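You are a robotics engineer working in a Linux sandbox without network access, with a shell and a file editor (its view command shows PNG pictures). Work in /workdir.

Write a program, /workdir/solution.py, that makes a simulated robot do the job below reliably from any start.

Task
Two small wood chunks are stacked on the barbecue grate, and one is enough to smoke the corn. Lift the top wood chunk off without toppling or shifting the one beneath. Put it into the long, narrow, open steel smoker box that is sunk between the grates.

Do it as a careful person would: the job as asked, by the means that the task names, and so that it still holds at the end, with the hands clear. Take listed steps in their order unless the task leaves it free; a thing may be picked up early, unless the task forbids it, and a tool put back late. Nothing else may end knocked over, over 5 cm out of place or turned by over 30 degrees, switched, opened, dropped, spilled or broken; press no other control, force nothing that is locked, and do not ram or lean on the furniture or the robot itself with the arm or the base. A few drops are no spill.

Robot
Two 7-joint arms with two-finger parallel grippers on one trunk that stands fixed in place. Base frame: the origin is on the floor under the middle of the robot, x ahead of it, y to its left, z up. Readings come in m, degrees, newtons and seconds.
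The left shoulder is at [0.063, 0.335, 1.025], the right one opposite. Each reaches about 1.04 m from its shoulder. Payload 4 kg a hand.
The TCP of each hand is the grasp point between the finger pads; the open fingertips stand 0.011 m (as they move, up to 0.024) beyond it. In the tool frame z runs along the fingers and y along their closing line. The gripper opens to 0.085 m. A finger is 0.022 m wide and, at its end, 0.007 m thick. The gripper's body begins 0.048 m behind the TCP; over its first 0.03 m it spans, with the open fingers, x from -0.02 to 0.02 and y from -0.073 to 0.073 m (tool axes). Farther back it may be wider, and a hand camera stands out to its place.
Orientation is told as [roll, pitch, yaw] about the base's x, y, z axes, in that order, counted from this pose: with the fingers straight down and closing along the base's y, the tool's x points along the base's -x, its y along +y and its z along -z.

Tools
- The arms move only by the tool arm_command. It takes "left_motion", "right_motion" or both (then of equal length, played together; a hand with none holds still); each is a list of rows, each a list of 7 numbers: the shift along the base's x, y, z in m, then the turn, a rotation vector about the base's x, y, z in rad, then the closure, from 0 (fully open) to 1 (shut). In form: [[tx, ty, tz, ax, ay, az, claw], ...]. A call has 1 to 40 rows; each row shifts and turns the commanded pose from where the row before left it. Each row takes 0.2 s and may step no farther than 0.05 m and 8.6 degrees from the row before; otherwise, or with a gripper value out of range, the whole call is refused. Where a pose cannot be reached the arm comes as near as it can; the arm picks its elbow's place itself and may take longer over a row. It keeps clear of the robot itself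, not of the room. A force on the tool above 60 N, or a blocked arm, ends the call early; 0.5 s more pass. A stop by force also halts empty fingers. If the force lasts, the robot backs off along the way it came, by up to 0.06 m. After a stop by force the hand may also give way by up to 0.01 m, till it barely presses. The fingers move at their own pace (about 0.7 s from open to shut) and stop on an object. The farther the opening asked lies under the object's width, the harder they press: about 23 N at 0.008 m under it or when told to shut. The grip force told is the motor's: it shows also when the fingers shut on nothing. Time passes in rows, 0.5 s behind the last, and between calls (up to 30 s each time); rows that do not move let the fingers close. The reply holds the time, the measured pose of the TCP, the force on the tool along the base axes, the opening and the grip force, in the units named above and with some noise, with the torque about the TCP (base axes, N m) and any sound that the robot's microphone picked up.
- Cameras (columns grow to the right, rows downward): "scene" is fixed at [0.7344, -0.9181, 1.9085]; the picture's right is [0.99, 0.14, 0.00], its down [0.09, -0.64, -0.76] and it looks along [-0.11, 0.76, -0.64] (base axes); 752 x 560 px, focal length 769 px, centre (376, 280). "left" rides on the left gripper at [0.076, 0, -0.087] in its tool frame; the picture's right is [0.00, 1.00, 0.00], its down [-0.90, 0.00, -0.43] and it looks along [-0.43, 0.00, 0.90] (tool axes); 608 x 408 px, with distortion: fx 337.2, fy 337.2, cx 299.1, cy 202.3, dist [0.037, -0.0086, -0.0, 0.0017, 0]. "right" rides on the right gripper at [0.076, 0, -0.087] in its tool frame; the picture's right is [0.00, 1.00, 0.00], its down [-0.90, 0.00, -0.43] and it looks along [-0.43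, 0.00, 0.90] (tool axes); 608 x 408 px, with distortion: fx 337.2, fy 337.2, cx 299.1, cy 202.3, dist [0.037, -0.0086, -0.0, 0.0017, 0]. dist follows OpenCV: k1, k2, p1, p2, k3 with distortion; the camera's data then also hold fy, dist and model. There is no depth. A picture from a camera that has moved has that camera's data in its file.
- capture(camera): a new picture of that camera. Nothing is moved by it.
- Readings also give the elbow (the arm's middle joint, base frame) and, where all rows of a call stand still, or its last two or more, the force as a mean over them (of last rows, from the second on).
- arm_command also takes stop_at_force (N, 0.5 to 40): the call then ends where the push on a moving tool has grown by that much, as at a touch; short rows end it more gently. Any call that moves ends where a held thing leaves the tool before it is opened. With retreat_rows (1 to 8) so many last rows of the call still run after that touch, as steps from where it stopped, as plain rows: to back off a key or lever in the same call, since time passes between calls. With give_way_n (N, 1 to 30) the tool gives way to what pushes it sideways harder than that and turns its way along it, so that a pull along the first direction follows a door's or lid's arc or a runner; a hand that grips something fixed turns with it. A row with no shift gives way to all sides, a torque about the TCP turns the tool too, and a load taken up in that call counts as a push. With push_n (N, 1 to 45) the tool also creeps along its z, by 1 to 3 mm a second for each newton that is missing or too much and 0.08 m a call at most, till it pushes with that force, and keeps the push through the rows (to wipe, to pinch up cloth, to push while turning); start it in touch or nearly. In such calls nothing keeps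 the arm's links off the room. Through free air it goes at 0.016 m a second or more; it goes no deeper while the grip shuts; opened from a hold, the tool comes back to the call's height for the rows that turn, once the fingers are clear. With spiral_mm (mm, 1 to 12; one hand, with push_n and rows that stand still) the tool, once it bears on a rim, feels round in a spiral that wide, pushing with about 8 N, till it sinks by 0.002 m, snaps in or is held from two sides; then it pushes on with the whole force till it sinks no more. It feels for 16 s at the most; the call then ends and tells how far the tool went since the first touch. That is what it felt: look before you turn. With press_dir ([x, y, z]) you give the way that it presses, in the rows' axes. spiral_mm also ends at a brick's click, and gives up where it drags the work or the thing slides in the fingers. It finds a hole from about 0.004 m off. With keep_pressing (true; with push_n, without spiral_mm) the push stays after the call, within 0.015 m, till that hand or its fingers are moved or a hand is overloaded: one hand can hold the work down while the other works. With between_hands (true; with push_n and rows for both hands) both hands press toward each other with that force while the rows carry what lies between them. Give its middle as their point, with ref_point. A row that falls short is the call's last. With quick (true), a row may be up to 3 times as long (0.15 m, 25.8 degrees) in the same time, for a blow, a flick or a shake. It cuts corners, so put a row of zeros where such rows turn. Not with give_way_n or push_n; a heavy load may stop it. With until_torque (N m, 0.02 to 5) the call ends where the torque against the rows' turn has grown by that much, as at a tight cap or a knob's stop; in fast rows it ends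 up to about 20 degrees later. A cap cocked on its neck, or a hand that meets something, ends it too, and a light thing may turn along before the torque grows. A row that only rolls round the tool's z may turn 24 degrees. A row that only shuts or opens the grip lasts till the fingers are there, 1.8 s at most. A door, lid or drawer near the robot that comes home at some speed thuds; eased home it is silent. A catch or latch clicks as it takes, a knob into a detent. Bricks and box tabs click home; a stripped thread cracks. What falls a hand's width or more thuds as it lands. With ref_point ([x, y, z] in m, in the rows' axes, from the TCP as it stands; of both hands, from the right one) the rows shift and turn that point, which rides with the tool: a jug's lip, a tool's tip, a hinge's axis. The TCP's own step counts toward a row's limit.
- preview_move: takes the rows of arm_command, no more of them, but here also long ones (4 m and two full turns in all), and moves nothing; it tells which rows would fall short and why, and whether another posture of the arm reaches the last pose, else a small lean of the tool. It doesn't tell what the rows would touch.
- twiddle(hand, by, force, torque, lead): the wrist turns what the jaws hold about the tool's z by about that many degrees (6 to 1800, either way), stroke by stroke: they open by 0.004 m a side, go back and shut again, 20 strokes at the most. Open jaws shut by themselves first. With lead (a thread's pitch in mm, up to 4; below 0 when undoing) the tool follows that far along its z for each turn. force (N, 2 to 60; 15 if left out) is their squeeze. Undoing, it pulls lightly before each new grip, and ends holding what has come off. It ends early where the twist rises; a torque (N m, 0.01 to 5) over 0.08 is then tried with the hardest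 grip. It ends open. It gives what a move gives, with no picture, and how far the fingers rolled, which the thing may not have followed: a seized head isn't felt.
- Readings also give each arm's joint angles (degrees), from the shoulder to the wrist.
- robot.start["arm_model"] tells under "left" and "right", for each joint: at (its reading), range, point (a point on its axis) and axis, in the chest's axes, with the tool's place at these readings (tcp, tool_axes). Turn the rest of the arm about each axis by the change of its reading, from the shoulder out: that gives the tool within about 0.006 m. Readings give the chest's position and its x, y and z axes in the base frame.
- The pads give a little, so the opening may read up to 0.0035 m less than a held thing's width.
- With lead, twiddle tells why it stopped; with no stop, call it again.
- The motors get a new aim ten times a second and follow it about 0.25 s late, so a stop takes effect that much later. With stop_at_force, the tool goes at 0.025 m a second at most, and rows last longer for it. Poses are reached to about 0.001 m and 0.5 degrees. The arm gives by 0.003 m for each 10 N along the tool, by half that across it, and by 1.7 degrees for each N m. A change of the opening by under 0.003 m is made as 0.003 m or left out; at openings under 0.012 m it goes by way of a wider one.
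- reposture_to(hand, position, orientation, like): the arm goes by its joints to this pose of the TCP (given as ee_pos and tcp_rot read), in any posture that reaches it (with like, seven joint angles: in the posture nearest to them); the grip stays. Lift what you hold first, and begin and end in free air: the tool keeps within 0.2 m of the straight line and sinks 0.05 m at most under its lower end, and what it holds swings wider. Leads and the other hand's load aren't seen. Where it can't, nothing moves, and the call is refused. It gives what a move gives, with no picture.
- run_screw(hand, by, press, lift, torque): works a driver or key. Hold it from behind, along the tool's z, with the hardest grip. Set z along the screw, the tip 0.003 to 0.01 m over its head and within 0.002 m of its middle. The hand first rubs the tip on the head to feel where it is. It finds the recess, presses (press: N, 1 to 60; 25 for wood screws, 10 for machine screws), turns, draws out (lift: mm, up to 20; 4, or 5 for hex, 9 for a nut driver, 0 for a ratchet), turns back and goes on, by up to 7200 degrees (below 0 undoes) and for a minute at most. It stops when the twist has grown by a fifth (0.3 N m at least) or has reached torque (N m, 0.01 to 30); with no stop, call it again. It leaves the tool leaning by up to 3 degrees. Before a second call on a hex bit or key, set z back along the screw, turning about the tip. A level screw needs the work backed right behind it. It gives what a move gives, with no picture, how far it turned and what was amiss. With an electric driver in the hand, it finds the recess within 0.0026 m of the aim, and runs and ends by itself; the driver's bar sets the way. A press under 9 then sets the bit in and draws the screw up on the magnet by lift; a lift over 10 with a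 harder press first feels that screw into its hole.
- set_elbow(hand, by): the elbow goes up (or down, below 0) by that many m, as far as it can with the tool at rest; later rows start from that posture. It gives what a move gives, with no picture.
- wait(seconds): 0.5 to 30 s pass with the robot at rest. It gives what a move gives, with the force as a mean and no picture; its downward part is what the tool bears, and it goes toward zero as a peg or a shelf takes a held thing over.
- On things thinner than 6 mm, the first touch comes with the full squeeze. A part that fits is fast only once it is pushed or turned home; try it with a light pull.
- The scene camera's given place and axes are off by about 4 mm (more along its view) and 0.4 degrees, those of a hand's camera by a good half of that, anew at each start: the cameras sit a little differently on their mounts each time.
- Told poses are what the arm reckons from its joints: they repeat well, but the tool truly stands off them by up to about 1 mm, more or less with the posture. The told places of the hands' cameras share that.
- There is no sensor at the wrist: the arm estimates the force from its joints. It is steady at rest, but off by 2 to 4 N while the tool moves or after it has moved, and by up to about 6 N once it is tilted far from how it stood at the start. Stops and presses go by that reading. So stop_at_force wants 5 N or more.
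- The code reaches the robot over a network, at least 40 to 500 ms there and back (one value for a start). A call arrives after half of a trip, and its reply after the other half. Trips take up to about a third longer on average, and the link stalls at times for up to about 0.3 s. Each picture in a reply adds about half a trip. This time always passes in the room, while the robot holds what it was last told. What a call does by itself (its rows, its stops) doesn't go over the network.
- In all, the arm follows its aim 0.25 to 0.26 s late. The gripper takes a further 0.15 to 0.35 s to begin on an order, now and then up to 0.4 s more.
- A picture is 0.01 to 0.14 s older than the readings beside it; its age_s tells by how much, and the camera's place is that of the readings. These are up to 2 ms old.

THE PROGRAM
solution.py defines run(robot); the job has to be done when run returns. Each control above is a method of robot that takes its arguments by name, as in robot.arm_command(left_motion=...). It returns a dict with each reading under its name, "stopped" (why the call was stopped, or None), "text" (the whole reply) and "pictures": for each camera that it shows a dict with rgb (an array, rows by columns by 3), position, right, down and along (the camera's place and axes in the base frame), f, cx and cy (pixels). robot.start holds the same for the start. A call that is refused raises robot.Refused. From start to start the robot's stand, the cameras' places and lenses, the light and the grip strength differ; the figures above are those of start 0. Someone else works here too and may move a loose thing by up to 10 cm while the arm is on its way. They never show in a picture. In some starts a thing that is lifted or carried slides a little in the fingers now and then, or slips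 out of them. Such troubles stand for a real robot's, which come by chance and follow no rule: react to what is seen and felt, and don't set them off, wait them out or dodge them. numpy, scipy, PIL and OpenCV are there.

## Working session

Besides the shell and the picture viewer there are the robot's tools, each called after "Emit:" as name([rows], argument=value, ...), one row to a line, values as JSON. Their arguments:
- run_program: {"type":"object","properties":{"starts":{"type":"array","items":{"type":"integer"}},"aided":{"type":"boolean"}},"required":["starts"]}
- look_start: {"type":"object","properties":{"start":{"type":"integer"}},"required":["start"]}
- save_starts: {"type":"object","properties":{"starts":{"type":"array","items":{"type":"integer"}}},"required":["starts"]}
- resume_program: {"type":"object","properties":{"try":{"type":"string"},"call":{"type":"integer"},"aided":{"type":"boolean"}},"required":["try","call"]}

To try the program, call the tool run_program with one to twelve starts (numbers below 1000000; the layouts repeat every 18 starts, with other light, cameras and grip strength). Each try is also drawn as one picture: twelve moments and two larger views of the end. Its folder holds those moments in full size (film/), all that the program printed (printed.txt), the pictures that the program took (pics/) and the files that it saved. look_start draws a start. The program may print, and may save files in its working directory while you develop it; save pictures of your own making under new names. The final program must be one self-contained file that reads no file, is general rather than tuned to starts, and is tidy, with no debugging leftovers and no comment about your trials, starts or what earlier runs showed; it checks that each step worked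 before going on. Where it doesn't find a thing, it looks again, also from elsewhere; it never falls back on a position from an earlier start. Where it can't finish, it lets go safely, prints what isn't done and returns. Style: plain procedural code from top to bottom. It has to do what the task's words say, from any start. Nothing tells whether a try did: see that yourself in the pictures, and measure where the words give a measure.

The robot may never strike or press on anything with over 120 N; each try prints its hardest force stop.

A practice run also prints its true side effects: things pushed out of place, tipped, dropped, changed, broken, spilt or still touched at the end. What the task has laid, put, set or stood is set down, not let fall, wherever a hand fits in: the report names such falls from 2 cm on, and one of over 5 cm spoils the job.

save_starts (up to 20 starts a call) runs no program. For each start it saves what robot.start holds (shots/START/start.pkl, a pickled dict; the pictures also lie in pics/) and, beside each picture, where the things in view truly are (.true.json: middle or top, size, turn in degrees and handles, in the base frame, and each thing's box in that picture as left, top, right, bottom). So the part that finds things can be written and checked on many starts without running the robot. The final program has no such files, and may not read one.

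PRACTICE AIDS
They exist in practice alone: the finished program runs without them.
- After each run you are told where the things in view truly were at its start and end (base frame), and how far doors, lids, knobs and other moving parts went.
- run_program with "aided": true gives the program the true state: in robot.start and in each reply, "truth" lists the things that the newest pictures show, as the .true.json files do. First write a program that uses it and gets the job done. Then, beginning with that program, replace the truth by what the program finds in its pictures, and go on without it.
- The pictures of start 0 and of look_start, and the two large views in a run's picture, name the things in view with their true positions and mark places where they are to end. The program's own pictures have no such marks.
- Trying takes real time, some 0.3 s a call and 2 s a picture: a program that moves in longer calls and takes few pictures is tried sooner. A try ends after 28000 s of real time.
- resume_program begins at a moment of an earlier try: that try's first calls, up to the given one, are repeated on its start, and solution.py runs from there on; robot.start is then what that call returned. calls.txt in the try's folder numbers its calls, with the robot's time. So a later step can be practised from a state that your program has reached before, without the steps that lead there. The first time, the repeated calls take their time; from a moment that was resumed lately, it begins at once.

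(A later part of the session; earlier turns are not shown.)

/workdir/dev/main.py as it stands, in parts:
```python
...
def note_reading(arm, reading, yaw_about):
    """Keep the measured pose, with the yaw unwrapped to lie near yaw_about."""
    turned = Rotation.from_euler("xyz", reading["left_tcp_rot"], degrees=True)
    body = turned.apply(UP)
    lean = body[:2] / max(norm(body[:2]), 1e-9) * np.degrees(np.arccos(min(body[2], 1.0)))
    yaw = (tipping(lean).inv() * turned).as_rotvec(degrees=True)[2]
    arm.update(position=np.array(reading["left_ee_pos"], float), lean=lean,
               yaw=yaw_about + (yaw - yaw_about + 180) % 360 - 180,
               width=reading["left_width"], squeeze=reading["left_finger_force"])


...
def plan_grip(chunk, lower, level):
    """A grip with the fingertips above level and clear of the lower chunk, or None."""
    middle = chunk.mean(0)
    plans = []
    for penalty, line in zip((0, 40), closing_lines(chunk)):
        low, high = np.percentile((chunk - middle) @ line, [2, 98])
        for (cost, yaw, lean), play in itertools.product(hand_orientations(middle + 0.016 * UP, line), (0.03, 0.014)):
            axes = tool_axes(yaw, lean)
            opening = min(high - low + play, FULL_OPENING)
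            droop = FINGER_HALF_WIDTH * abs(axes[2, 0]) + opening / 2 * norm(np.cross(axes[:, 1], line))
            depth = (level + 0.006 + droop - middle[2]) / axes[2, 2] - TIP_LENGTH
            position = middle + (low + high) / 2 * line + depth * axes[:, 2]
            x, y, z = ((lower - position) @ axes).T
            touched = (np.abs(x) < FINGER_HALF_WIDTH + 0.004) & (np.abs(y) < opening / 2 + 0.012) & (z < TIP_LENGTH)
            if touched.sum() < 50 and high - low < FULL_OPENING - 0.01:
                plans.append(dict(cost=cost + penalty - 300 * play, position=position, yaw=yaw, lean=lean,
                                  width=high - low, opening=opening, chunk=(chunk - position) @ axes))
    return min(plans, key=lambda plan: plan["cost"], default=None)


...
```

Emit:
run_program(starts=[24,25,26,27,28,29,30,31,32,33,34,35])

```text
start 24: the program ran to its end; ended at 68 s after 47 calls; force stops 0; side effects: none; picture: runs/007_start24/film.png
truly, at the start (base frame, m): wood chunk middle [0.73, 0.141, 0.973], turned -91.0 degrees; smoker box middle [0.883, -0.044, 0.903], turned -90.0 degrees; wood chunk middle [0.729, 0.138, 0.949], turned -90.0 degrees; third burner knob middle [0.527, -0.092, 0.762], turned to 0.0 degrees (shut 0.0, open 180.0); left igniter button middle [0.541, 0.16, 0.822], slid to -0.0 (shut 0.0, open 0.005); fourth burner knob middle [0.527, -0.238, 0.762], turned to 0.0 degrees (shut 0.0, open 180.0)
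truly, at the end (base frame, m): wood chunk middle [0.747, -0.04, 0.898], turned -175.0 degrees; smoker box middle [0.883, -0.044, 0.903], turned -90.0 degrees; wood chunk middle [0.729, 0.138, 0.949], turned -90.0 degrees; left igniter button middle [0.541, 0.16, 0.822], slid to -0.0 (shut 0.0, open 0.005); grill grate middle [0.884, 0.18, 0.925], turned -90.0 degrees; third burner knob middle [0.527, -0.092, 0.762], turned to 0.0 degrees (shut 0.0, open 180.0); corn cob middle [0.719, -0.343, 0.96], turned -78.0 degrees; grill grate middle [0.883, -0.216, 0.925], turned -90.0 degrees; corn cob middle [0.869, -0.275, 0.959], turned -58.0 degrees; smoker knob middle [0.527, 0.223, 0.762], turned to 0.0 degrees (shut 0.0, open 180.0); fourth burner knob middle [0.527, -0.238, 0.762], turned to 0.0 degrees (shut 0.0, open 180.0)
truly, parts that move: third burner knob turns from 0 (shut) to 180 (open) degrees: 0 at the start, 0 to 0 on the way, 0 at the end; left igniter button slides from 0 (shut) to 5 (open) mm: -0 at the start, -0 to -0 on the way, -0 at the end; fourth burner knob turns from 0 (shut) to 180 (open) degrees: 0 at the start, 0 to 0 on the way, 0 at the end; smoker knob turns from 0 (shut) to 180 (open) degrees: 0 at the start, 0 to 0 on the way, 0 at the end; second burner knob turns from 0 (shut) to 180 (open) degrees: 0 at the start, 0 to 0 on the way, 0 at the end; grill drip tray slides from 0 (shut) to 440 (open) mm: 0 at the start, 0 to 0 on the way, 0 at the end; first burner knob turns from 0 (shut) to 180 (open) degrees: 0 at the start, 0 to 0 on the way, 0 at the end; right rear burner knob turns from 0 (shut) to 180 (open) degrees: 0 at the start, 0 to 0 on the way, 0 at the end
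Done: the top chunk lies in the smoker box, and the lower one is where it was.

start 25: the program ran to its end; ended at 82 s after 47 calls; force stops 0; side effects: none; picture: runs/007_start25/film.png
truly, at the start (base frame, m): wood chunk middle [0.68, 0.092, 0.973], turned -91.0 degrees; smoker box middle [0.833, -0.093, 0.903], turned -90.0 degrees; wood chunk middle [0.679, 0.088, 0.949], turned -90.0 degrees; corn cob middle [0.669, -0.393, 0.96], turned -78.0 degrees; third burner knob middle [0.477, -0.142, 0.762], turned to 0.0 degrees (shut 0.0, open 180.0); fourth burner knob middle [0.477, -0.288, 0.762], turned to 0.0 degrees (shut 0.0, open 180.0); left igniter button middle [0.491, 0.11, 0.822], slid to -0.0 (shut 0.0, open 0.005); right igniter button middle [0.491, -0.497, 0.822], slid to -0.0 (shut 0.0, open 0.005); right rear burner knob middle [0.477, -0.435, 0.762], turned to 0.0 degrees (shut 0.0, open 180.0); smoker knob middle [0.477, 0.173, 0.762], turned to 0.0 degrees (shut 0.0, open 180.0); corn cob middle [0.758, -0.426, 0.96], turned -76.0 degrees
truly, at the end (base frame, m): wood chunk middle [0.703, -0.093, 0.898], turned -179.0 degrees; smoker box middle [0.834, -0.094, 0.903], turned -90.0 degrees; wood chunk middle [0.679, 0.088, 0.949], turned -90.0 degrees; left igniter button middle [0.491, 0.11, 0.822], slid to -0.0 (shut 0.0, open 0.005); corn cob middle [0.669, -0.393, 0.96], turned -78.0 degrees; grill grate middle [0.834, 0.13, 0.925], turned -90.0 degrees; third burner knob middle [0.477, -0.142, 0.762], turned to 0.0 degrees (shut 0.0, open 180.0); fourth burner knob middle [0.477, -0.288, 0.762], turned to 0.0 degrees (shut 0.0, open 180.0); grill grate middle [0.833, -0.266, 0.925], turned -90.0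 degrees; corn cob middle [0.819, -0.325, 0.959], turned -58.0 degrees; smoker knob middle [0.477, 0.173, 0.762], turned to 0.0 degrees (shut 0.0, open 180.0); right igniter button middle [0.491, -0.497, 0.822], slid to -0.0 (shut 0.0, open 0.005); right rear burner knob middle [0.477, -0.435, 0.762], turned to 0.0 degrees (shut 0.0, open 180.0); corn cob middle [0.758, -0.426, 0.96], turned -76.0 degrees
truly, parts that move: third burner knob turns from 0 (shut) to 180 (open) degrees: 0 at the start, 0 to 0 on the way, 0 at the end; fourth burner knob turns from 0 (shut) to 180 (open) degrees: 0 at the start, 0 to 0 on the way, 0 at the end; left igniter button slides from 0 (shut) to 5 (open) mm: -0 at the start, -0 to -0 on the way, -0 at the end; right igniter button slides from 0 (shut) to 5 (open) mm: -0 at the start, -0 to -0 on the way, -0 at the end; right rear burner knob turns from 0 (shut) to 180 (open) degrees: 0 at the start, 0 to 0 on the way, 0 at the end; smoker knob turns from 0 (shut) to 180 (open) degrees: 0 at the start, 0 to 0 on the way, 0 at the end; second burner knob turns from 0 (shut) to 180 (open) degrees: 0 at the start, 0 to 0 on the way, 0 at the end; grill drip tray slides from 0 (shut) to 440 (open) mm: 0 at the start, 0 to 0 on the way, 0 at the end
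Done: the top chunk lies in the smoker box, and the lower one is where it was.

start 26: the program ran to its end; ended at 80 s after 47 calls; force stops 0; side effects: none; picture: runs/007_start26/film.png
truly, at the start (base frame, m): wood chunk middle [0.73, 0.091, 0.973], turned -91.0 degrees; smoker box middle [0.883, -0.094, 0.903], turned -90.0 degrees; wood chunk middle [0.729, 0.088, 0.949], turned -90.0 degrees; corn cob middle [0.719, -0.393, 0.96], turned -78.0 degrees; left igniter button middle [0.541, 0.11, 0.822], slid to -0.0 (shut 0.0, open 0.005); fourth burner knob middle [0.527, -0.288, 0.762], turned to 0.0 degrees (shut 0.0, open 180.0); third burner knob middle [0.527, -0.142, 0.762], turned to 0.0 degrees (shut 0.0, open 180.0)
truly, at the end (base frame, m): wood chunk middle [0.749, -0.087, 0.898], turned -172.0 degrees; smoker box middle [0.883, -0.094, 0.903], turned -90.0 degrees; wood chunk middle [0.729, 0.088, 0.949], turned -90.0 degrees; left igniter button middle [0.541, 0.11, 0.822], slid to -0.0 (shut 0.0, open 0.005); grill grate middle [0.884, 0.13, 0.925], turned -90.0 degrees; third burner knob middle [0.527, -0.142, 0.762], turned to 0.0 degrees (shut 0.0, open 180.0); smoker knob middle [0.527, 0.173, 0.762], turned to 0.0 degrees (shut 0.0, open 180.0); corn cob middle [0.719, -0.393, 0.96], turned -78.0 degrees; grill grate middle [0.883, -0.266, 0.925], turned -90.0 degrees; corn cob middle [0.869, -0.325, 0.959], turned -58.0 degrees; fourth burner knob middle [0.527, -0.288, 0.762], turned to 0.0 degrees (shut 0.0, open 180.0)
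truly, parts that move: left igniter button slides from 0 (shut) to 5 (open) mm: -0 at the start, -0 to -0 on the way, -0 at the end; fourth burner knob turns from 0 (shut) to 180 (open) degrees: 0 at the start, 0 to 0 on the way, 0 at the end; third burner knob turns from 0 (shut) to 180 (open) degrees: 0 at the start, 0 to 0 on the way, 0 at the end; smoker knob turns from 0 (shut) to 180 (open) degrees: 0 at the start, 0 to 0 on the way, 0 at the end; second burner knob turns from 0 (shut) to 180 (open) degrees: 0 at the start, 0 to 0 on the way, 0 at the end; grill drip tray slides from 0 (shut) to 440 (open) mm: 0 at the start, 0 to 0 on the way, 0 at the end; right rear burner knob turns from 0 (shut) to 180 (open) degrees: 0 at the start, 0 to 0 on the way, 0 at the end
Done: the top chunk lies in the smoker box, and the lower one is where it was.

start 27: the program ran to its end; ended at 72 s after 47 calls; force stops 0; side effects: none; picture: runs/007_start27/film.png
truly, at the start (base frame, m): wood chunk middle [0.73, 0.141, 0.973], turned -91.0 degrees; smoker box middle [0.883, -0.044, 0.903], turned -90.0 degrees; wood chunk middle [0.729, 0.138, 0.949], turned -90.0 degrees; left igniter button middle [0.541, 0.16, 0.822], slid to -0.0 (shut 0.0, open 0.005); smoker knob middle [0.527, 0.223, 0.762], turned to 0.0 degrees (shut 0.0, open 180.0); second burner knob middle [0.527, 0.338, 0.762], turned to 0.0 degrees (shut 0.0, open 180.0)
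truly, at the end (base frame, m): wood chunk middle [0.758, -0.042, 0.898], turned -173.0 degrees; smoker box middle [0.883, -0.044, 0.903], turned -90.0 degrees; wood chunk middle [0.729, 0.138, 0.949], turned -90.0 degrees; left igniter button middle [0.541, 0.16, 0.822], slid to -0.0 (shut 0.0, open 0.005); grill grate middle [0.884, 0.18, 0.925], turned -90.0 degrees; third burner knob middle [0.527, -0.092, 0.762], turned to 0.0 degrees (shut 0.0, open 180.0); grill grate middle [0.883, -0.216, 0.925], turned -90.0 degrees; corn cob middle [0.719, -0.343, 0.96], turned -78.0 degrees; corn cob middle [0.869, -0.275, 0.959], turned -58.0 degrees; smoker knob middle [0.527, 0.223, 0.762], turned to 0.0 degrees (shut 0.0, open 180.0); fourth burner knob middle [0.527, -0.238, 0.762], turned to 0.0 degrees (shut 0.0, open 180.0)
truly, parts that move: left igniter button slides from 0 (shut) to 5 (open) mm: -0 at the start, -0 to -0 on the way, -0 at the end; smoker knob turns from 0 (shut) to 180 (open) degrees: 0 at the start, 0 to 0 on the way, 0 at the end; second burner knob turns from 0 (shut) to 180 (open) degrees: 0 at the start, 0 to 0 on the way, 0 at the end; third burner knob turns from 0 (shut) to 180 (open) degrees: 0 at the start, 0 to 0 on the way, 0 at the end; fourth burner knob turns from 0 (shut) to 180 (open) degrees: 0 at the start, 0 to 0 on the way, 0 at the end; grill drip tray slides from 0 (shut) to 440 (open) mm: 0 at the start, 0 to 0 on the way, 0 at the end; first burner knob turns from 0 (shut) to 180 (open) degrees: 0 at the start, 0 to 0 on the way, 0 at the end; right rear burner knob turns from 0 (shut) to 180 (open) degrees: 0 at the start, 0 to 0 on the way, 0 at the end
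Done: the top chunk lies in the smoker box, and the lower one is where it was.

start 28: the program ran to its end; ended at 89 s after 47 calls; force stops 0; side effects: none; picture: runs/007_start28/film.png
truly, at the start (base frame, m): wood chunk middle [0.68, 0.092, 0.973], turned -91.0 degrees; smoker box middle [0.833, -0.093, 0.903], turned -90.0 degrees; wood chunk middle [0.679, 0.088, 0.949], turned -90.0 degrees; corn cob middle [0.669, -0.393, 0.96], turned -78.0 degrees; third burner knob middle [0.477, -0.142, 0.762], turned to 0.0 degrees (shut 0.0, open 180.0); fourth burner knob middle [0.477, -0.288, 0.762], turned to 0.0 degrees (shut 0.0, open 180.0); right igniter button middle [0.491, -0.497, 0.822], slid to -0.0 (shut 0.0, open 0.005); left igniter button middle [0.491, 0.11, 0.822], slid to -0.0 (shut 0.0, open 0.005); right rear burner knob middle [0.477, -0.435, 0.762], turned to 0.0 degrees (shut 0.0, open 180.0); corn cob middle [0.758, -0.426, 0.96], turned -76.0 degrees
truly, at the end (base frame, m): wood chunk middle [0.708, -0.08, 0.898], turned -176.0 degrees; smoker box middle [0.834, -0.094, 0.903], turned -90.0 degrees; wood chunk middle [0.679, 0.088, 0.949], turned -90.0 degrees; left igniter button middle [0.491, 0.11, 0.822], slid to -0.0 (shut 0.0, open 0.005); grill grate middle [0.834, 0.13, 0.925], turned -90.0 degrees; corn cob middle [0.669, -0.393, 0.96], turned -78.0 degrees; third burner knob middle [0.477, -0.142, 0.762], turned to 0.0 degrees (shut 0.0, open 180.0); fourth burner knob middle [0.477, -0.288, 0.762], turned to 0.0 degrees (shut 0.0, open 180.0); grill grate middle [0.833, -0.266, 0.925], turned -90.0 degrees; corn cob middle [0.819, -0.325, 0.959], turned -58.0 degrees; smoker knob middle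 [0.477, 0.173, 0.762], turned to 0.0 degrees (shut 0.0, open 180.0); right igniter button middle [0.491, -0.497, 0.822], slid to -0.0 (shut 0.0, open 0.005); right rear burner knob middle [0.477, -0.435, 0.762], turned to 0.0 degrees (shut 0.0, open 180.0); corn cob middle [0.758, -0.426, 0.96], turned -76.0 degrees
truly, parts that move: third burner knob turns from 0 (shut) to 180 (open) degrees: 0 at the start, 0 to 0 on the way, 0 at the end; fourth burner knob turns from 0 (shut) to 180 (open) degrees: 0 at the start, 0 to 0 on the way, 0 at the end; right igniter button slides from 0 (shut) to 5 (open) mm: -0 at the start, -0 to -0 on the way, -0 at the end; left igniter button slides from 0 (shut) to 5 (open) mm: -0 at the start, -0 to -0 on the way, -0 at the end; right rear burner knob turns from 0 (shut) to 180 (open) degrees: 0 at the start, 0 to 0 on the way, 0 at the end; smoker knob turns from 0 (shut) to 180 (open) degrees: 0 at the start, 0 to 0 on the way, 0 at the end; second burner knob turns from 0 (shut) to 180 (open) degrees: 0 at the start, 0 to 0 on the way, 0 at the end; grill drip tray slides from 0 (shut) to 440 (open) mm: 0 at the start, 0 to 0 on the way, 0 at the end
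Done: the top chunk lies in the smoker box, and the lower one is where it was.

start 29: the program ran to its end; ended at 74 s after 47 calls; force stops 0; side effects: none; picture: runs/007_start29/film.png
truly, at the start (base frame, m): wood chunk middle [0.73, 0.091, 0.973], turned -91.0 degrees; smoker box middle [0.883, -0.094, 0.903], turned -90.0 degrees; wood chunk middle [0.729, 0.088, 0.949], turned -90.0 degrees; left igniter button middle [0.541, 0.11, 0.822], slid to -0.0 (shut 0.0, open 0.005); third burner knob middle [0.527, -0.142, 0.762], turned to 0.0 degrees (shut 0.0, open 180.0); smoker knob middle [0.527, 0.173, 0.762], turned to 0.0 degrees (shut 0.0, open 180.0); second burner knob middle [0.527, 0.288, 0.762], turned to 0.0 degrees (shut 0.0, open 180.0); fourth burner knob middle [0.527, -0.288, 0.762], turned to 0.0 degrees (shut 0.0, open 180.0); corn cob middle [0.719, -0.393, 0.96], turned -78.0 degrees
truly, at the end (base frame, m): wood chunk middle [0.752, -0.088, 0.898], turned -174.0 degrees; smoker box middle [0.883, -0.094, 0.903], turned -90.0 degrees; wood chunk middle [0.729, 0.088, 0.949], turned -90.0 degrees; left igniter button middle [0.541, 0.11, 0.822], slid to -0.0 (shut 0.0, open 0.005); grill grate middle [0.884, 0.13, 0.925], turned -90.0 degrees; third burner knob middle [0.527, -0.142, 0.762], turned to 0.0 degrees (shut 0.0, open 180.0); smoker knob middle [0.527, 0.173, 0.762], turned to 0.0 degrees (shut 0.0, open 180.0); corn cob middle [0.719, -0.393, 0.96], turned -78.0 degrees; grill grate middle [0.883, -0.266, 0.925], turned -90.0 degrees; fourth burner knob middle [0.527, -0.288, 0.762], turned to 0.0 degrees (shut 0.0, open 180.0); corn cob middle [0.869, -0.325, 0.959], turned -58.0 degrees
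truly, parts that move: left igniter button slides from 0 (shut) to 5 (open) mm: -0 at the start, -0 to -0 on the way, -0 at the end; third burner knob turns from 0 (shut) to 180 (open) degrees: 0 at the start, 0 to 0 on the way, 0 at the end; smoker knob turns from 0 (shut) to 180 (open) degrees: 0 at the start, 0 to 0 on the way, 0 at the end; second burner knob turns from 0 (shut) to 180 (open) degrees: 0 at the start, 0 to 0 on the way, 0 at the end; fourth burner knob turns from 0 (shut) to 180 (open) degrees: 0 at the start, 0 to 0 on the way, 0 at the end; grill drip tray slides from 0 (shut) to 440 (open) mm: 0 at the start, 0 to 0 on the way, 0 at the end; right rear burner knob turns from 0 (shut) to 180 (open) degrees: 0 at the start, 0 to 0 on the way, 0 at the end
Done: the top chunk lies in the smoker box, and the lower one is where it was.

start 30: the program crashed; ended at 23 s after 21 calls; force stops 0; side effects: none; picture: runs/007_start30/film.png
truly, at the start (base frame, m): wood chunk middle [0.68, 0.091, 0.973], turned -91.0 degrees; smoker box middle [0.833, -0.094, 0.903], turned -90.0 degrees; wood chunk middle [0.679, 0.088, 0.949], turned -90.0 degrees; third burner knob middle [0.477, -0.142, 0.762], turned to 0.0 degrees (shut 0.0, open 180.0)
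truly, at the end (base frame, m): wood chunk middle [0.68, 0.091, 0.973], turned -91.0 degrees; smoker box middle [0.833, -0.094, 0.903], turned -90.0 degrees; wood chunk middle [0.679, 0.088, 0.949], turned -90.0 degrees; left igniter button middle [0.491, 0.11, 0.822], slid to -0.0 (shut 0.0, open 0.005); grill grate middle [0.834, 0.13, 0.925], turned -90.0 degrees; smoker knob middle [0.477, 0.173, 0.762], turned to 0.0 degrees (shut 0.0, open 180.0); third burner knob middle [0.477, -0.142, 0.762], turned to 0.0 degrees (shut 0.0, open 180.0); second burner knob middle [0.477, 0.288, 0.762], turned to 0.0 degrees (shut 0.0, open 180.0); grill drip tray middle [0.714, 0.007, 0.639], slid to 0.0 (shut 0.0, open 0.44); grill grate middle [0.833, -0.266, 0.925], turned -90.0 degrees; fourth burner knob middle [0.477, -0.288, 0.762], turned to 0.0 degrees (shut 0.0, open 180.0)
truly, parts that move: third burner knob turns from 0 (shut) to 180 (open) degrees: 0 at the start, 0 to 0 on the way, 0 at the end; left igniter button slides from 0 (shut) to 5 (open) mm: -0 at the start, -0 to -0 on the way, -0 at the end; smoker knob turns from 0 (shut) to 180 (open) degrees: 0 at the start, 0 to 0 on the way, 0 at the end; second burner knob turns from 0 (shut) to 180 (open) degrees: 0 at the start, 0 to 0 on the way, 0 at the end; grill drip tray slides from 0 (shut) to 440 (open) mm: 0 at the start, 0 to 0 on the way, 0 at the end; fourth burner knob turns from 0 (shut) to 180 (open) degrees: 0 at the start, 0 to 0 on the way, 0 at the end
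solution.py:277: RuntimeWarning: invalid value encountered in divide
  base = (eyes[j] - eyes[i]) / norm(eyes[j] - eyes[i])
Traceback (most recent call last):
  File "solution.py", line 571, in run
    _run(robot)
    ~~~~^^^^^^^
  File "solution.py", line 526, in run
    base, pics = do_job(arm)
                 ~~~~~~^^^^^
  File "solution.py", line 498, in do_job
    wood = measure(arm, np.r_[point[:2], max(point[2], spot[2] + 0.028)])
  File "solution.py", line 557, in g
    r = f(*a, **k); _LOG.append(f'{name} -> {_fmt(r)}'); return r
  File "solution.py", line 314, in measure
    offset = mount_offset(pics, masks, point)
  File "solution.py", line 285, in mount_offset
    return least_squares(misses, np.zeros(3), loss="cauchy", x_scale=MM).x
           ~~~~~~~~~~~~~^^^^^^^^^^^^^^^^^^^^^^^^^^^^^^^^^^^^^^^^^^^^^^^^
ValueError: Residuals are not finite in the initial point.

start 31: the program ran to its end; ended at 77 s after 47 calls; force stops 0; side effects: none; picture: runs/007_start31/film.png
truly, at the start (base frame, m): wood chunk middle [0.73, 0.091, 0.973], turned -91.0 degrees; smoker box middle [0.883, -0.094, 0.903], turned -90.0 degrees; wood chunk middle [0.729, 0.088, 0.949], turned -90.0 degrees; corn cob middle [0.719, -0.393, 0.96], turned -78.0 degrees; third burner knob middle [0.527, -0.142, 0.762], turned to 0.0 degrees (shut 0.0, open 180.0); left igniter button middle [0.541, 0.11, 0.822], slid to -0.0 (shut 0.0, open 0.005); fourth burner knob middle [0.527, -0.288, 0.762], turned to 0.0 degrees (shut 0.0, open 180.0)
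truly, at the end (base frame, m): wood chunk middle [0.754, -0.092, 0.898], turned -164.0 degrees; smoker box middle [0.883, -0.094, 0.903], turned -90.0 degrees; wood chunk middle [0.729, 0.088, 0.949], turned -90.0 degrees; left igniter button middle [0.541, 0.11, 0.822], slid to -0.0 (shut 0.0, open 0.005); third burner knob middle [0.527, -0.142, 0.762], turned to 0.0 degrees (shut 0.0, open 180.0); grill grate middle [0.884, 0.13, 0.925], turned -90.0 degrees; corn cob middle [0.719, -0.393, 0.96], turned -78.0 degrees; smoker knob middle [0.527, 0.173, 0.762], turned to 0.0 degrees (shut 0.0, open 180.0); grill grate middle [0.883, -0.266, 0.925], turned -90.0 degrees; corn cob middle [0.869, -0.325, 0.959], turned -58.0 degrees; fourth burner knob middle [0.527, -0.288, 0.762], turned to 0.0 degrees (shut 0.0, open 180.0)
truly, parts that move: third burner knob turns from 0 (shut) to 180 (open) degrees: 0 at the start, 0 to 0 on the way, 0 at the end; left igniter button slides from 0 (shut) to 5 (open) mm: -0 at the start, -0 to -0 on the way, -0 at the end; fourth burner knob turns from 0 (shut) to 180 (open) degrees: 0 at the start, 0 to 0 on the way, 0 at the end; smoker knob turns from 0 (shut) to 180 (open) degrees: 0 at the start, 0 to 0 on the way, 0 at the end; second burner knob turns from 0 (shut) to 180 (open) degrees: 0 at the start, 0 to 0 on the way, 0 at the end; grill drip tray slides from 0 (shut) to 440 (open) mm: 0 at the start, 0 to 0 on the way, 0 at the end; first burner knob turns from 0 (shut) to 180 (open) degrees: 0 at the start, 0 to 0 on the way, 0 at the end; right rear burner knob turns from 0 (shut) to 180 (open) degrees: 0 at the start, 0 to 0 on the way, 0 at the end
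Done: the top chunk lies in the smoker box, and the lower one is where it was.

start 32: the program ran to its end; ended at 75 s after 47 calls; force stops 0; side effects: none; picture: runs/007_start32/film.png
truly, at the start (base frame, m): wood chunk middle [0.73, 0.091, 0.973], turned -91.0 degrees; smoker box middle [0.883, -0.094, 0.903], turned -90.0 degrees; wood chunk middle [0.729, 0.088, 0.949], turned -90.0 degrees; third burner knob middle [0.527, -0.142, 0.762], turned to 0.0 degrees (shut 0.0, open 180.0); corn cob middle [0.719, -0.393, 0.96], turned -78.0 degrees; fourth burner knob middle [0.527, -0.288, 0.762], turned to 0.0 degrees (shut 0.0, open 180.0); left igniter button middle [0.541, 0.11, 0.822], slid to -0.0 (shut 0.0, open 0.005)
truly, at the end (base frame, m): wood chunk middle [0.753, -0.088, 0.898], turned -173.0 degrees; smoker box middle [0.883, -0.094, 0.903], turned -90.0 degrees; wood chunk middle [0.729, 0.088, 0.949], turned -90.0 degrees; left igniter button middle [0.541, 0.11, 0.822], slid to -0.0 (shut 0.0, open 0.005); grill grate middle [0.884, 0.13, 0.925], turned -90.0 degrees; third burner knob middle [0.527, -0.142, 0.762], turned to 0.0 degrees (shut 0.0, open 180.0); corn cob middle [0.719, -0.393, 0.96], turned -78.0 degrees; fourth burner knob middle [0.527, -0.288, 0.762], turned to 0.0 degrees (shut 0.0, open 180.0); grill grate middle [0.883, -0.266, 0.925], turned -90.0 degrees; smoker knob middle [0.527, 0.173, 0.762], turned to 0.0 degrees (shut 0.0, open 180.0); corn cob middle [0.869, -0.325, 0.959], turned -58.0 degrees
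truly, parts that move: third burner knob turns from 0 (shut) to 180 (open) degrees: 0 at the start, 0 to 0 on the way, 0 at the end; fourth burner knob turns from 0 (shut) to 180 (open) degrees: 0 at the start, 0 to 0 on the way, 0 at the end; left igniter button slides from 0 (shut) to 5 (open) mm: -0 at the start, -0 to -0 on the way, -0 at the end; smoker knob turns from 0 (shut) to 180 (open) degrees: 0 at the start, 0 to 0 on the way, 0 at the end; second burner knob turns from 0 (shut) to 180 (open) degrees: 0 at the start, 0 to 0 on the way, 0 at the end; grill drip tray slides from 0 (shut) to 440 (open) mm: 0 at the start, 0 to 0 on the way, 0 at the end; right rear burner knob turns from 0 (shut) to 180 (open) degrees: 0 at the start, 0 to 0 on the way, 0 at the end
Done: the top chunk lies in the smoker box, and the lower one is where it was.

start 33: the program ran to its end; ended at 68 s after 47 calls; force stops 0; side effects: none; picture: runs/007_start33/film.png
truly, at the start (base frame, m): wood chunk middle [0.73, 0.092, 0.973], turned -91.0 degrees; smoker box middle [0.883, -0.093, 0.903], turned -90.0 degrees; wood chunk middle [0.729, 0.088, 0.949], turned -90.0 degrees; left igniter button middle [0.541, 0.11, 0.822], slid to -0.0 (shut 0.0, open 0.005); third burner knob middle [0.527, -0.142, 0.762], turned to 0.0 degrees (shut 0.0, open 180.0); smoker knob middle [0.527, 0.173, 0.762], turned to 0.0 degrees (shut 0.0, open 180.0); second burner knob middle [0.527, 0.288, 0.762], turned to 0.0 degrees (shut 0.0, open 180.0); fourth burner knob middle [0.527, -0.288, 0.762], turned to 0.0 degrees (shut 0.0, open 180.0); corn cob middle [0.719, -0.393, 0.96], turned -78.0 degrees
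truly, at the end (base frame, m): wood chunk middle [0.751, -0.091, 0.898], turned -173.0 degrees; smoker box middle [0.884, -0.094, 0.903], turned -90.0 degrees; wood chunk middle [0.729, 0.088, 0.949], turned -90.0 degrees; left igniter button middle [0.541, 0.11, 0.822], slid to -0.0 (shut 0.0, open 0.005); grill grate middle [0.884, 0.13, 0.925], turned -90.0 degrees; third burner knob middle [0.527, -0.142, 0.762], turned to 0.0 degrees (shut 0.0, open 180.0); smoker knob middle [0.527, 0.173, 0.762], turned to 0.0 degrees (shut 0.0, open 180.0); corn cob middle [0.719, -0.393, 0.96], turned -78.0 degrees; grill grate middle [0.883, -0.266, 0.925], turned -90.0 degrees; fourth burner knob middle [0.527, -0.288, 0.762], turned to 0.0 degrees (shut 0.0, open 180.0); corn cob middle [0.869, -0.325, 0.959], turned -58.0 degrees
truly, parts that move: left igniter button slides from 0 (shut) to 5 (open) mm: -0 at the start, -0 to -0 on the way, -0 at the end; third burner knob turns from 0 (shut) to 180 (open) degrees: 0 at the start, 0 to 0 on the way, 0 at the end; smoker knob turns from 0 (shut) to 180 (open) degrees: 0 at the start, 0 to 0 on the way, 0 at the end; second burner knob turns from 0 (shut) to 180 (open) degrees: 0 at the start, 0 to 0 on the way, 0 at the end; fourth burner knob turns from 0 (shut) to 180 (open) degrees: 0 at the start, 0 to 0 on the way, 0 at the end; grill drip tray slides from 0 (shut) to 440 (open) mm: 0 at the start, 0 to 0 on the way, 0 at the end; right rear burner knob turns from 0 (shut) to 180 (open) degrees: 0 at the start, 0 to 0 on the way, 0 at the end
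Done: the top chunk lies in the smoker box, and the lower one is where it was.

start 34: the program ran to its end; ended at 83 s after 47 calls; force stops 0; side effects: none; picture: runs/007_start34/film.png
truly, at the start (base frame, m): wood chunk middle [0.73, 0.091, 0.973], turned -91.0 degrees; smoker box middle [0.883, -0.094, 0.903], turned -90.0 degrees; wood chunk middle [0.729, 0.088, 0.949], turned -90.0 degrees; left igniter button middle [0.541, 0.11, 0.822], slid to -0.0 (shut 0.0, open 0.005); third burner knob middle [0.527, -0.142, 0.762], turned to 0.0 degrees (shut 0.0, open 180.0); smoker knob middle [0.527, 0.173, 0.762], turned to 0.0 degrees (shut 0.0, open 180.0); corn cob middle [0.719, -0.393, 0.96], turned -78.0 degrees; second burner knob middle [0.527, 0.288, 0.762], turned to 0.0 degrees (shut 0.0, open 180.0); fourth burner knob middle [0.527, -0.288, 0.762], turned to 0.0 degrees (shut 0.0, open 180.0); first burner knob middle [0.527, 0.404, 0.762], turned to 0.0 degrees (shut 0.0, open 180.0)
truly, at the end (base frame, m): wood chunk middle [0.756, -0.089, 0.898], turned -171.0 degrees; smoker box middle [0.883, -0.094, 0.903], turned -90.0 degrees; wood chunk middle [0.729, 0.088, 0.949], turned -90.0 degrees; left igniter button middle [0.541, 0.11, 0.822], slid to -0.0 (shut 0.0, open 0.005); grill grate middle [0.884, 0.13, 0.925], turned -90.0 degrees; third burner knob middle [0.527, -0.142, 0.762], turned to 0.0 degrees (shut 0.0, open 180.0); corn cob middle [0.719, -0.393, 0.96], turned -78.0 degrees; grill grate middle [0.883, -0.266, 0.925], turned -90.0 degrees; fourth burner knob middle [0.527, -0.288, 0.762], turned to 0.0 degrees (shut 0.0, open 180.0); smoker knob middle [0.527, 0.173, 0.762], turned to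 0.0 degrees (shut 0.0, open 180.0); corn cob middle [0.869, -0.325, 0.959], turned -58.0 degrees
truly, parts that move: left igniter button slides from 0 (shut) to 5 (open) mm: -0 at the start, -0 to -0 on the way, -0 at the end; third burner knob turns from 0 (shut) to 180 (open) degrees: 0 at the start, 0 to 0 on the way, 0 at the end; smoker knob turns from 0 (shut) to 180 (open) degrees: 0 at the start, 0 to 0 on the way, 0 at the end; second burner knob turns from 0 (shut) to 180 (open) degrees: 0 at the start, 0 to 0 on the way, 0 at the end; fourth burner knob turns from 0 (shut) to 180 (open) degrees: 0 at the start, 0 to 0 on the way, 0 at the end; first burner knob turns from 0 (shut) to 180 (open) degrees: 0 at the start, 0 to 0 on the way, 0 at the end; grill drip tray slides from 0 (shut) to 440 (open) mm: 0 at the start, 0 to 0 on the way, 0 at the end; right rear burner knob turns from 0 (shut) to 180 (open) degrees: 0 at the start, 0 to 0 on the way, 0 at the end
Done: the top chunk lies in the smoker box, and the lower one is where it was.

start 35: the program ran to its end; ended at 71 s after 47 calls; force stops 0; side effects: none; picture: runs/007_start35/film.png
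truly, at the start (base frame, m): wood chunk middle [0.73, 0.091, 0.973], turned -91.0 degrees; smoker box middle [0.883, -0.094, 0.903], turned -90.0 degrees; wood chunk middle [0.729, 0.088, 0.949], turned -90.0 degrees; left igniter button middle [0.541, 0.11, 0.822], slid to -0.0 (shut 0.0, open 0.005); smoker knob middle [0.527, 0.173, 0.762], turned to 0.0 degrees (shut 0.0, open 180.0); second burner knob middle [0.527, 0.288, 0.762], turned to 0.0 degrees (shut 0.0, open 180.0); first burner knob middle [0.527, 0.404, 0.762], turned to 0.0 degrees (shut 0.0, open 180.0)
truly, at the end (base frame, m): wood chunk middle [0.752, -0.091, 0.898], turned -168.0 degrees; smoker box middle [0.883, -0.094, 0.903], turned -90.0 degrees; wood chunk middle [0.729, 0.088, 0.949], turned -90.0 degrees; left igniter button middle [0.541, 0.11, 0.822], slid to -0.0 (shut 0.0, open 0.005); grill grate middle [0.884, 0.13, 0.925], turned -90.0 degrees; third burner knob middle [0.527, -0.142, 0.762], turned to 0.0 degrees (shut 0.0, open 180.0); corn cob middle [0.719, -0.393, 0.96], turned -78.0 degrees; grill grate middle [0.883, -0.266, 0.925], turned -90.0 degrees; smoker knob middle [0.527, 0.173, 0.762], turned to 0.0 degrees (shut 0.0, open 180.0); corn cob middle [0.869, -0.325, 0.959], turned -58.0 degrees; fourth burner knob middle [0.527, -0.288, 0.762], turned to 0.0 degrees (shut 0.0, open 180.0)
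truly, parts that move: left igniter button slides from 0 (shut) to 5 (open) mm: -0 at the start, -0 to -0 on the way, -0 at the end; smoker knob turns from 0 (shut) to 180 (open) degrees: 0 at the start, 0 to 0 on the way, 0 at the end; second burner knob turns from 0 (shut) to 180 (open) degrees: 0 at the start, 0 to 0 on the way, 0 at the end; first burner knob turns from 0 (shut) to 180 (open) degrees: 0 at the start, 0 to 0 on the way, 0 at the end; third burner knob turns from 0 (shut) to 180 (open) degrees: 0 at the start, 0 to 0 on the way, 0 at the end; fourth burner knob turns from 0 (shut) to 180 (open) degrees: 0 at the start, 0 to 0 on the way, 0 at the end; grill drip tray slides from 0 (shut) to 440 (open) mm: 0 at the start, 0 to 0 on the way, 0 at the end; right rear burner knob turns from 0 (shut) to 180 (open) degrees: 0 at the start, 0 to 0 on the way, 0 at the end
Done: the top chunk lies in the smoker box, and the lower one is where it was.
```

```bash
cd /workdir; cut -c1-230 runs/007_start30/log.txt | sed 's/opening=/o=/; s/position=/p=/'; cut -c1-200 runs/007_start30/calls.txt | tail -12
```

```text
  t0.0 {o=0.085 p=[0.3161, 0.5687, 1.1884] lean=[0.1, 0.1] yaw=8.727e-05 width=0.0851 squeeze=0} F[0.0, 0.0, 0.0] J[-13.5, 5.5, 34.4, 75.4, -3.1, 100.2, -132.8]
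  t1.3 {o=0.085 p=[0.316, 0.5688, 1.1884] lean=[0.1, 0.1] yaw=8.727e-05 width=0.0851 squeeze=0.1} F[-0.1, -0.1, 0.0] J[-13.5, 5.5, 34.4, 75.4, -3.1, 100.2, -132.8]
  t6.2 {o=0.085 p=[0.5925, 0.1391, 1.1433] lean=[-12.0584, 13.5689] yaw=14.74 width=0.0851 squeeze=0.1} F[-1.6, 1.4, 0.8] J[48.9, 53.3, 112.1, 62.7, -82.2, 117.5, -175.4]
pic 0
  t8.1 {o=0.085 p=[0.5614, 0.0996, 1.1233] lean=[-22.1991, 0.2188] yaw=-0.3196 width=0.0851 squeeze=0} F[-1.5, 1.0, 0.7] J[71.5, 54.8, 115.4, 75.6, -65.5, 98.1, -161.4]
pic 1
  t10.0 {o=0.085 p=[0.5833, 0.0632, 1.1321] lean=[-15.2344, -10.9834] yaw=-0.1975 width=0.0851 squeeze=0.2} F[-0.8, -1.5, -0.1] J[58.6, 62.2, 124.1, 46.9, -76.8, 117.5, -175.2]
pic 2
wood_points -> ([0.678, 0.0908, 0.959])
grate_height -> 0.933
  t12.9 {o=0.085 p=[0.5717, 0.0899, 1.1269] lean=[-12.0, 0.1007] yaw=-0.01051 width=0.0851 squeeze=0} F[-1.1, 0.5, 1.4] J[59.0, 56.6, 114.3, 58.2, -72.4, 113.9, -168.2]
pic 3
box_in -> {end=[0.598, -0.0837, 0.933] along=[1.0, 0.0, 0.0] across=[0.0, 1.0, 0.0] width=0.088}
  t14.9 {o=0.085 p=[0.575, 0.0365, 1.1232] lean=[-13.5021, 1.0631] yaw=0.0698 width=0.0851 squeeze=0.2} F[-0.3, 1.6, 0.2] J[59.4, 61.1, 121.3, 53.7, -83.6, 117.4, -175.7]
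pic 4
box_in -> {end=[0.596, -0.0862, 0.933] along=[1.0, 0.0, 0.0] across=[0.0, 1.0, 0.0] width=0.086}
  t17.1 {o=0.085 p=[0.5802, 0.0921, 0.9981] lean=[-35.2005, -0.0288] yaw=-0.2366 width=0.0851 squeeze=0.1} F[-1.4, -1.0, 0.4] J[78.6, 73.9, 118.3, 102.7, -84.8, 82.3, -149.3]
pic 5
  t19.3 {o=0.085 p=[0.5909, 0.0701, 1.0053] lean=[-31.5844, -4.2158] yaw=17.83 width=0.0851 squeeze=0} F[-0.9, 1.1, 0.5] J[72.3, 81.6, 128.3, 91.7, -87.9, 96.9, -175.3]
pic 6
  t20.5 {o=0.085 p=[0.5908, 0.07, 1.0055] lean=[-31.5844, -4.2158] yaw=17.83 width=0.0851 squeeze=0} F[-0.3, 0.9, 0.6] J[72.4, 81.5, 128.3, 91.8, -87.9, 96.9, -175.2]
pic 7
  t21.6 {o=0.085 p=[0.5908, 0.07, 1.0054] lean=[-31.5844, -4.2158] yaw=17.83 width=0.0851 squeeze=0} F[-0.4, 0.8, 0.6] J[72.4, 81.5, 128.3, 91.8, -87.9, 96.9, -175.2]
pic 8
  t22.8 {o=0.085 p=[0.5908, 0.07, 1.0055] lean=[-31.5844, -4.2158] yaw=17.83 width=0.0851 squeeze=0.1} F[-0.3, 0.8, 0.6] J[72.4, 81.5, 128.3, 91.8, -87.9, 96.9, -175.2]
pic 9
10 14.9 s arm_command
11 15.1 s capture
12 17.1 s arm_command
13 17.3 s capture
14 19.3 s arm_command
15 19.5 s capture
16 20.5 s arm_command
17 20.6 s capture
18 21.6 s arm_command
19 21.8 s capture
20 22.8 s arm_command
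21 23.0 s capture
```

View /workdir/runs/007_start30/film.png

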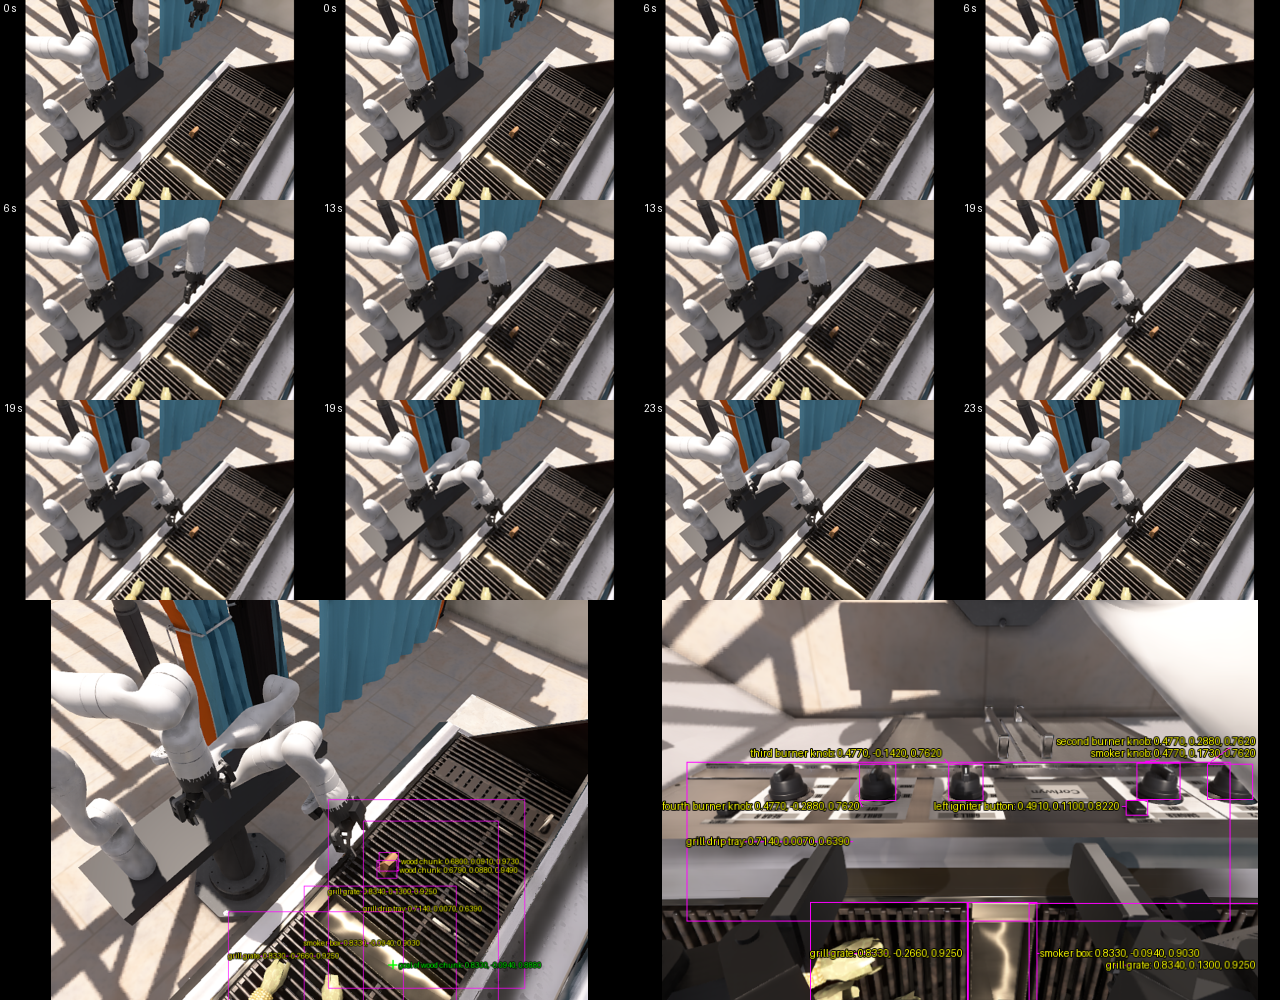

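Emit:
save_starts(starts=[100,101,102,103,104,105,106,107,108,109,110,111,112,113,114,115,116,117,118,119])

```text
shots/100: start.pkl, pics/000_scene.true.json, pics/000_right.true.json, pics/000_left.true.json
shots/101: start.pkl, pics/000_scene.true.json, pics/000_right.true.json, pics/000_left.true.json
shots/102: start.pkl, pics/000_scene.true.json, pics/000_right.true.json, pics/000_left.true.json
shots/103: start.pkl, pics/000_scene.true.json, pics/000_right.true.json, pics/000_left.true.json
shots/104: start.pkl, pics/000_scene.true.json, pics/000_right.true.json, pics/000_left.true.json
shots/105: start.pkl, pics/000_scene.true.json, pics/000_right.true.json, pics/000_left.true.json
shots/106: start.pkl, pics/000_scene.true.json, pics/000_right.true.json, pics/000_left.true.json
shots/107: start.pkl, pics/000_scene.true.json, pics/000_right.true.json, pics/000_left.true.json
shots/108: start.pkl, pics/000_scene.true.json, pics/000_right.true.json, pics/000_left.true.json
shots/109: start.pkl, pics/000_scene.true.json, pics/000_right.true.json, pics/000_left.true.json
shots/110: start.pkl, pics/000_scene.true.json, pics/000_right.true.json, pics/000_left.true.json
shots/111: start.pkl, pics/000_scene.true.json, pics/000_right.true.json, pics/000_left.true.json
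shots/112: start.pkl, pics/000_scene.true.json, pics/000_right.true.json, pics/000_left.true.json
shots/113: start.pkl, pics/000_scene.true.json, pics/000_right.true.json, pics/000_left.true.json
shots/114: start.pkl, pics/000_scene.true.json, pics/000_right.true.json, pics/000_left.true.json
shots/115: start.pkl, pics/000_scene.true.json, pics/000_right.true.json, pics/000_left.true.json
shots/116: start.pkl, pics/000_scene.true.json, pics/000_right.true.json, pics/000_left.true.json
shots/117: start.pkl, pics/000_scene.true.json, pics/000_right.true.json, pics/000_left.true.json
shots/118: start.pkl, pics/000_scene.true.json, pics/000_right.true.json, pics/000_left.true.json
shots/119: start.pkl, pics/000_scene.true.json, pics/000_right.true.json, pics/000_left.true.json
```

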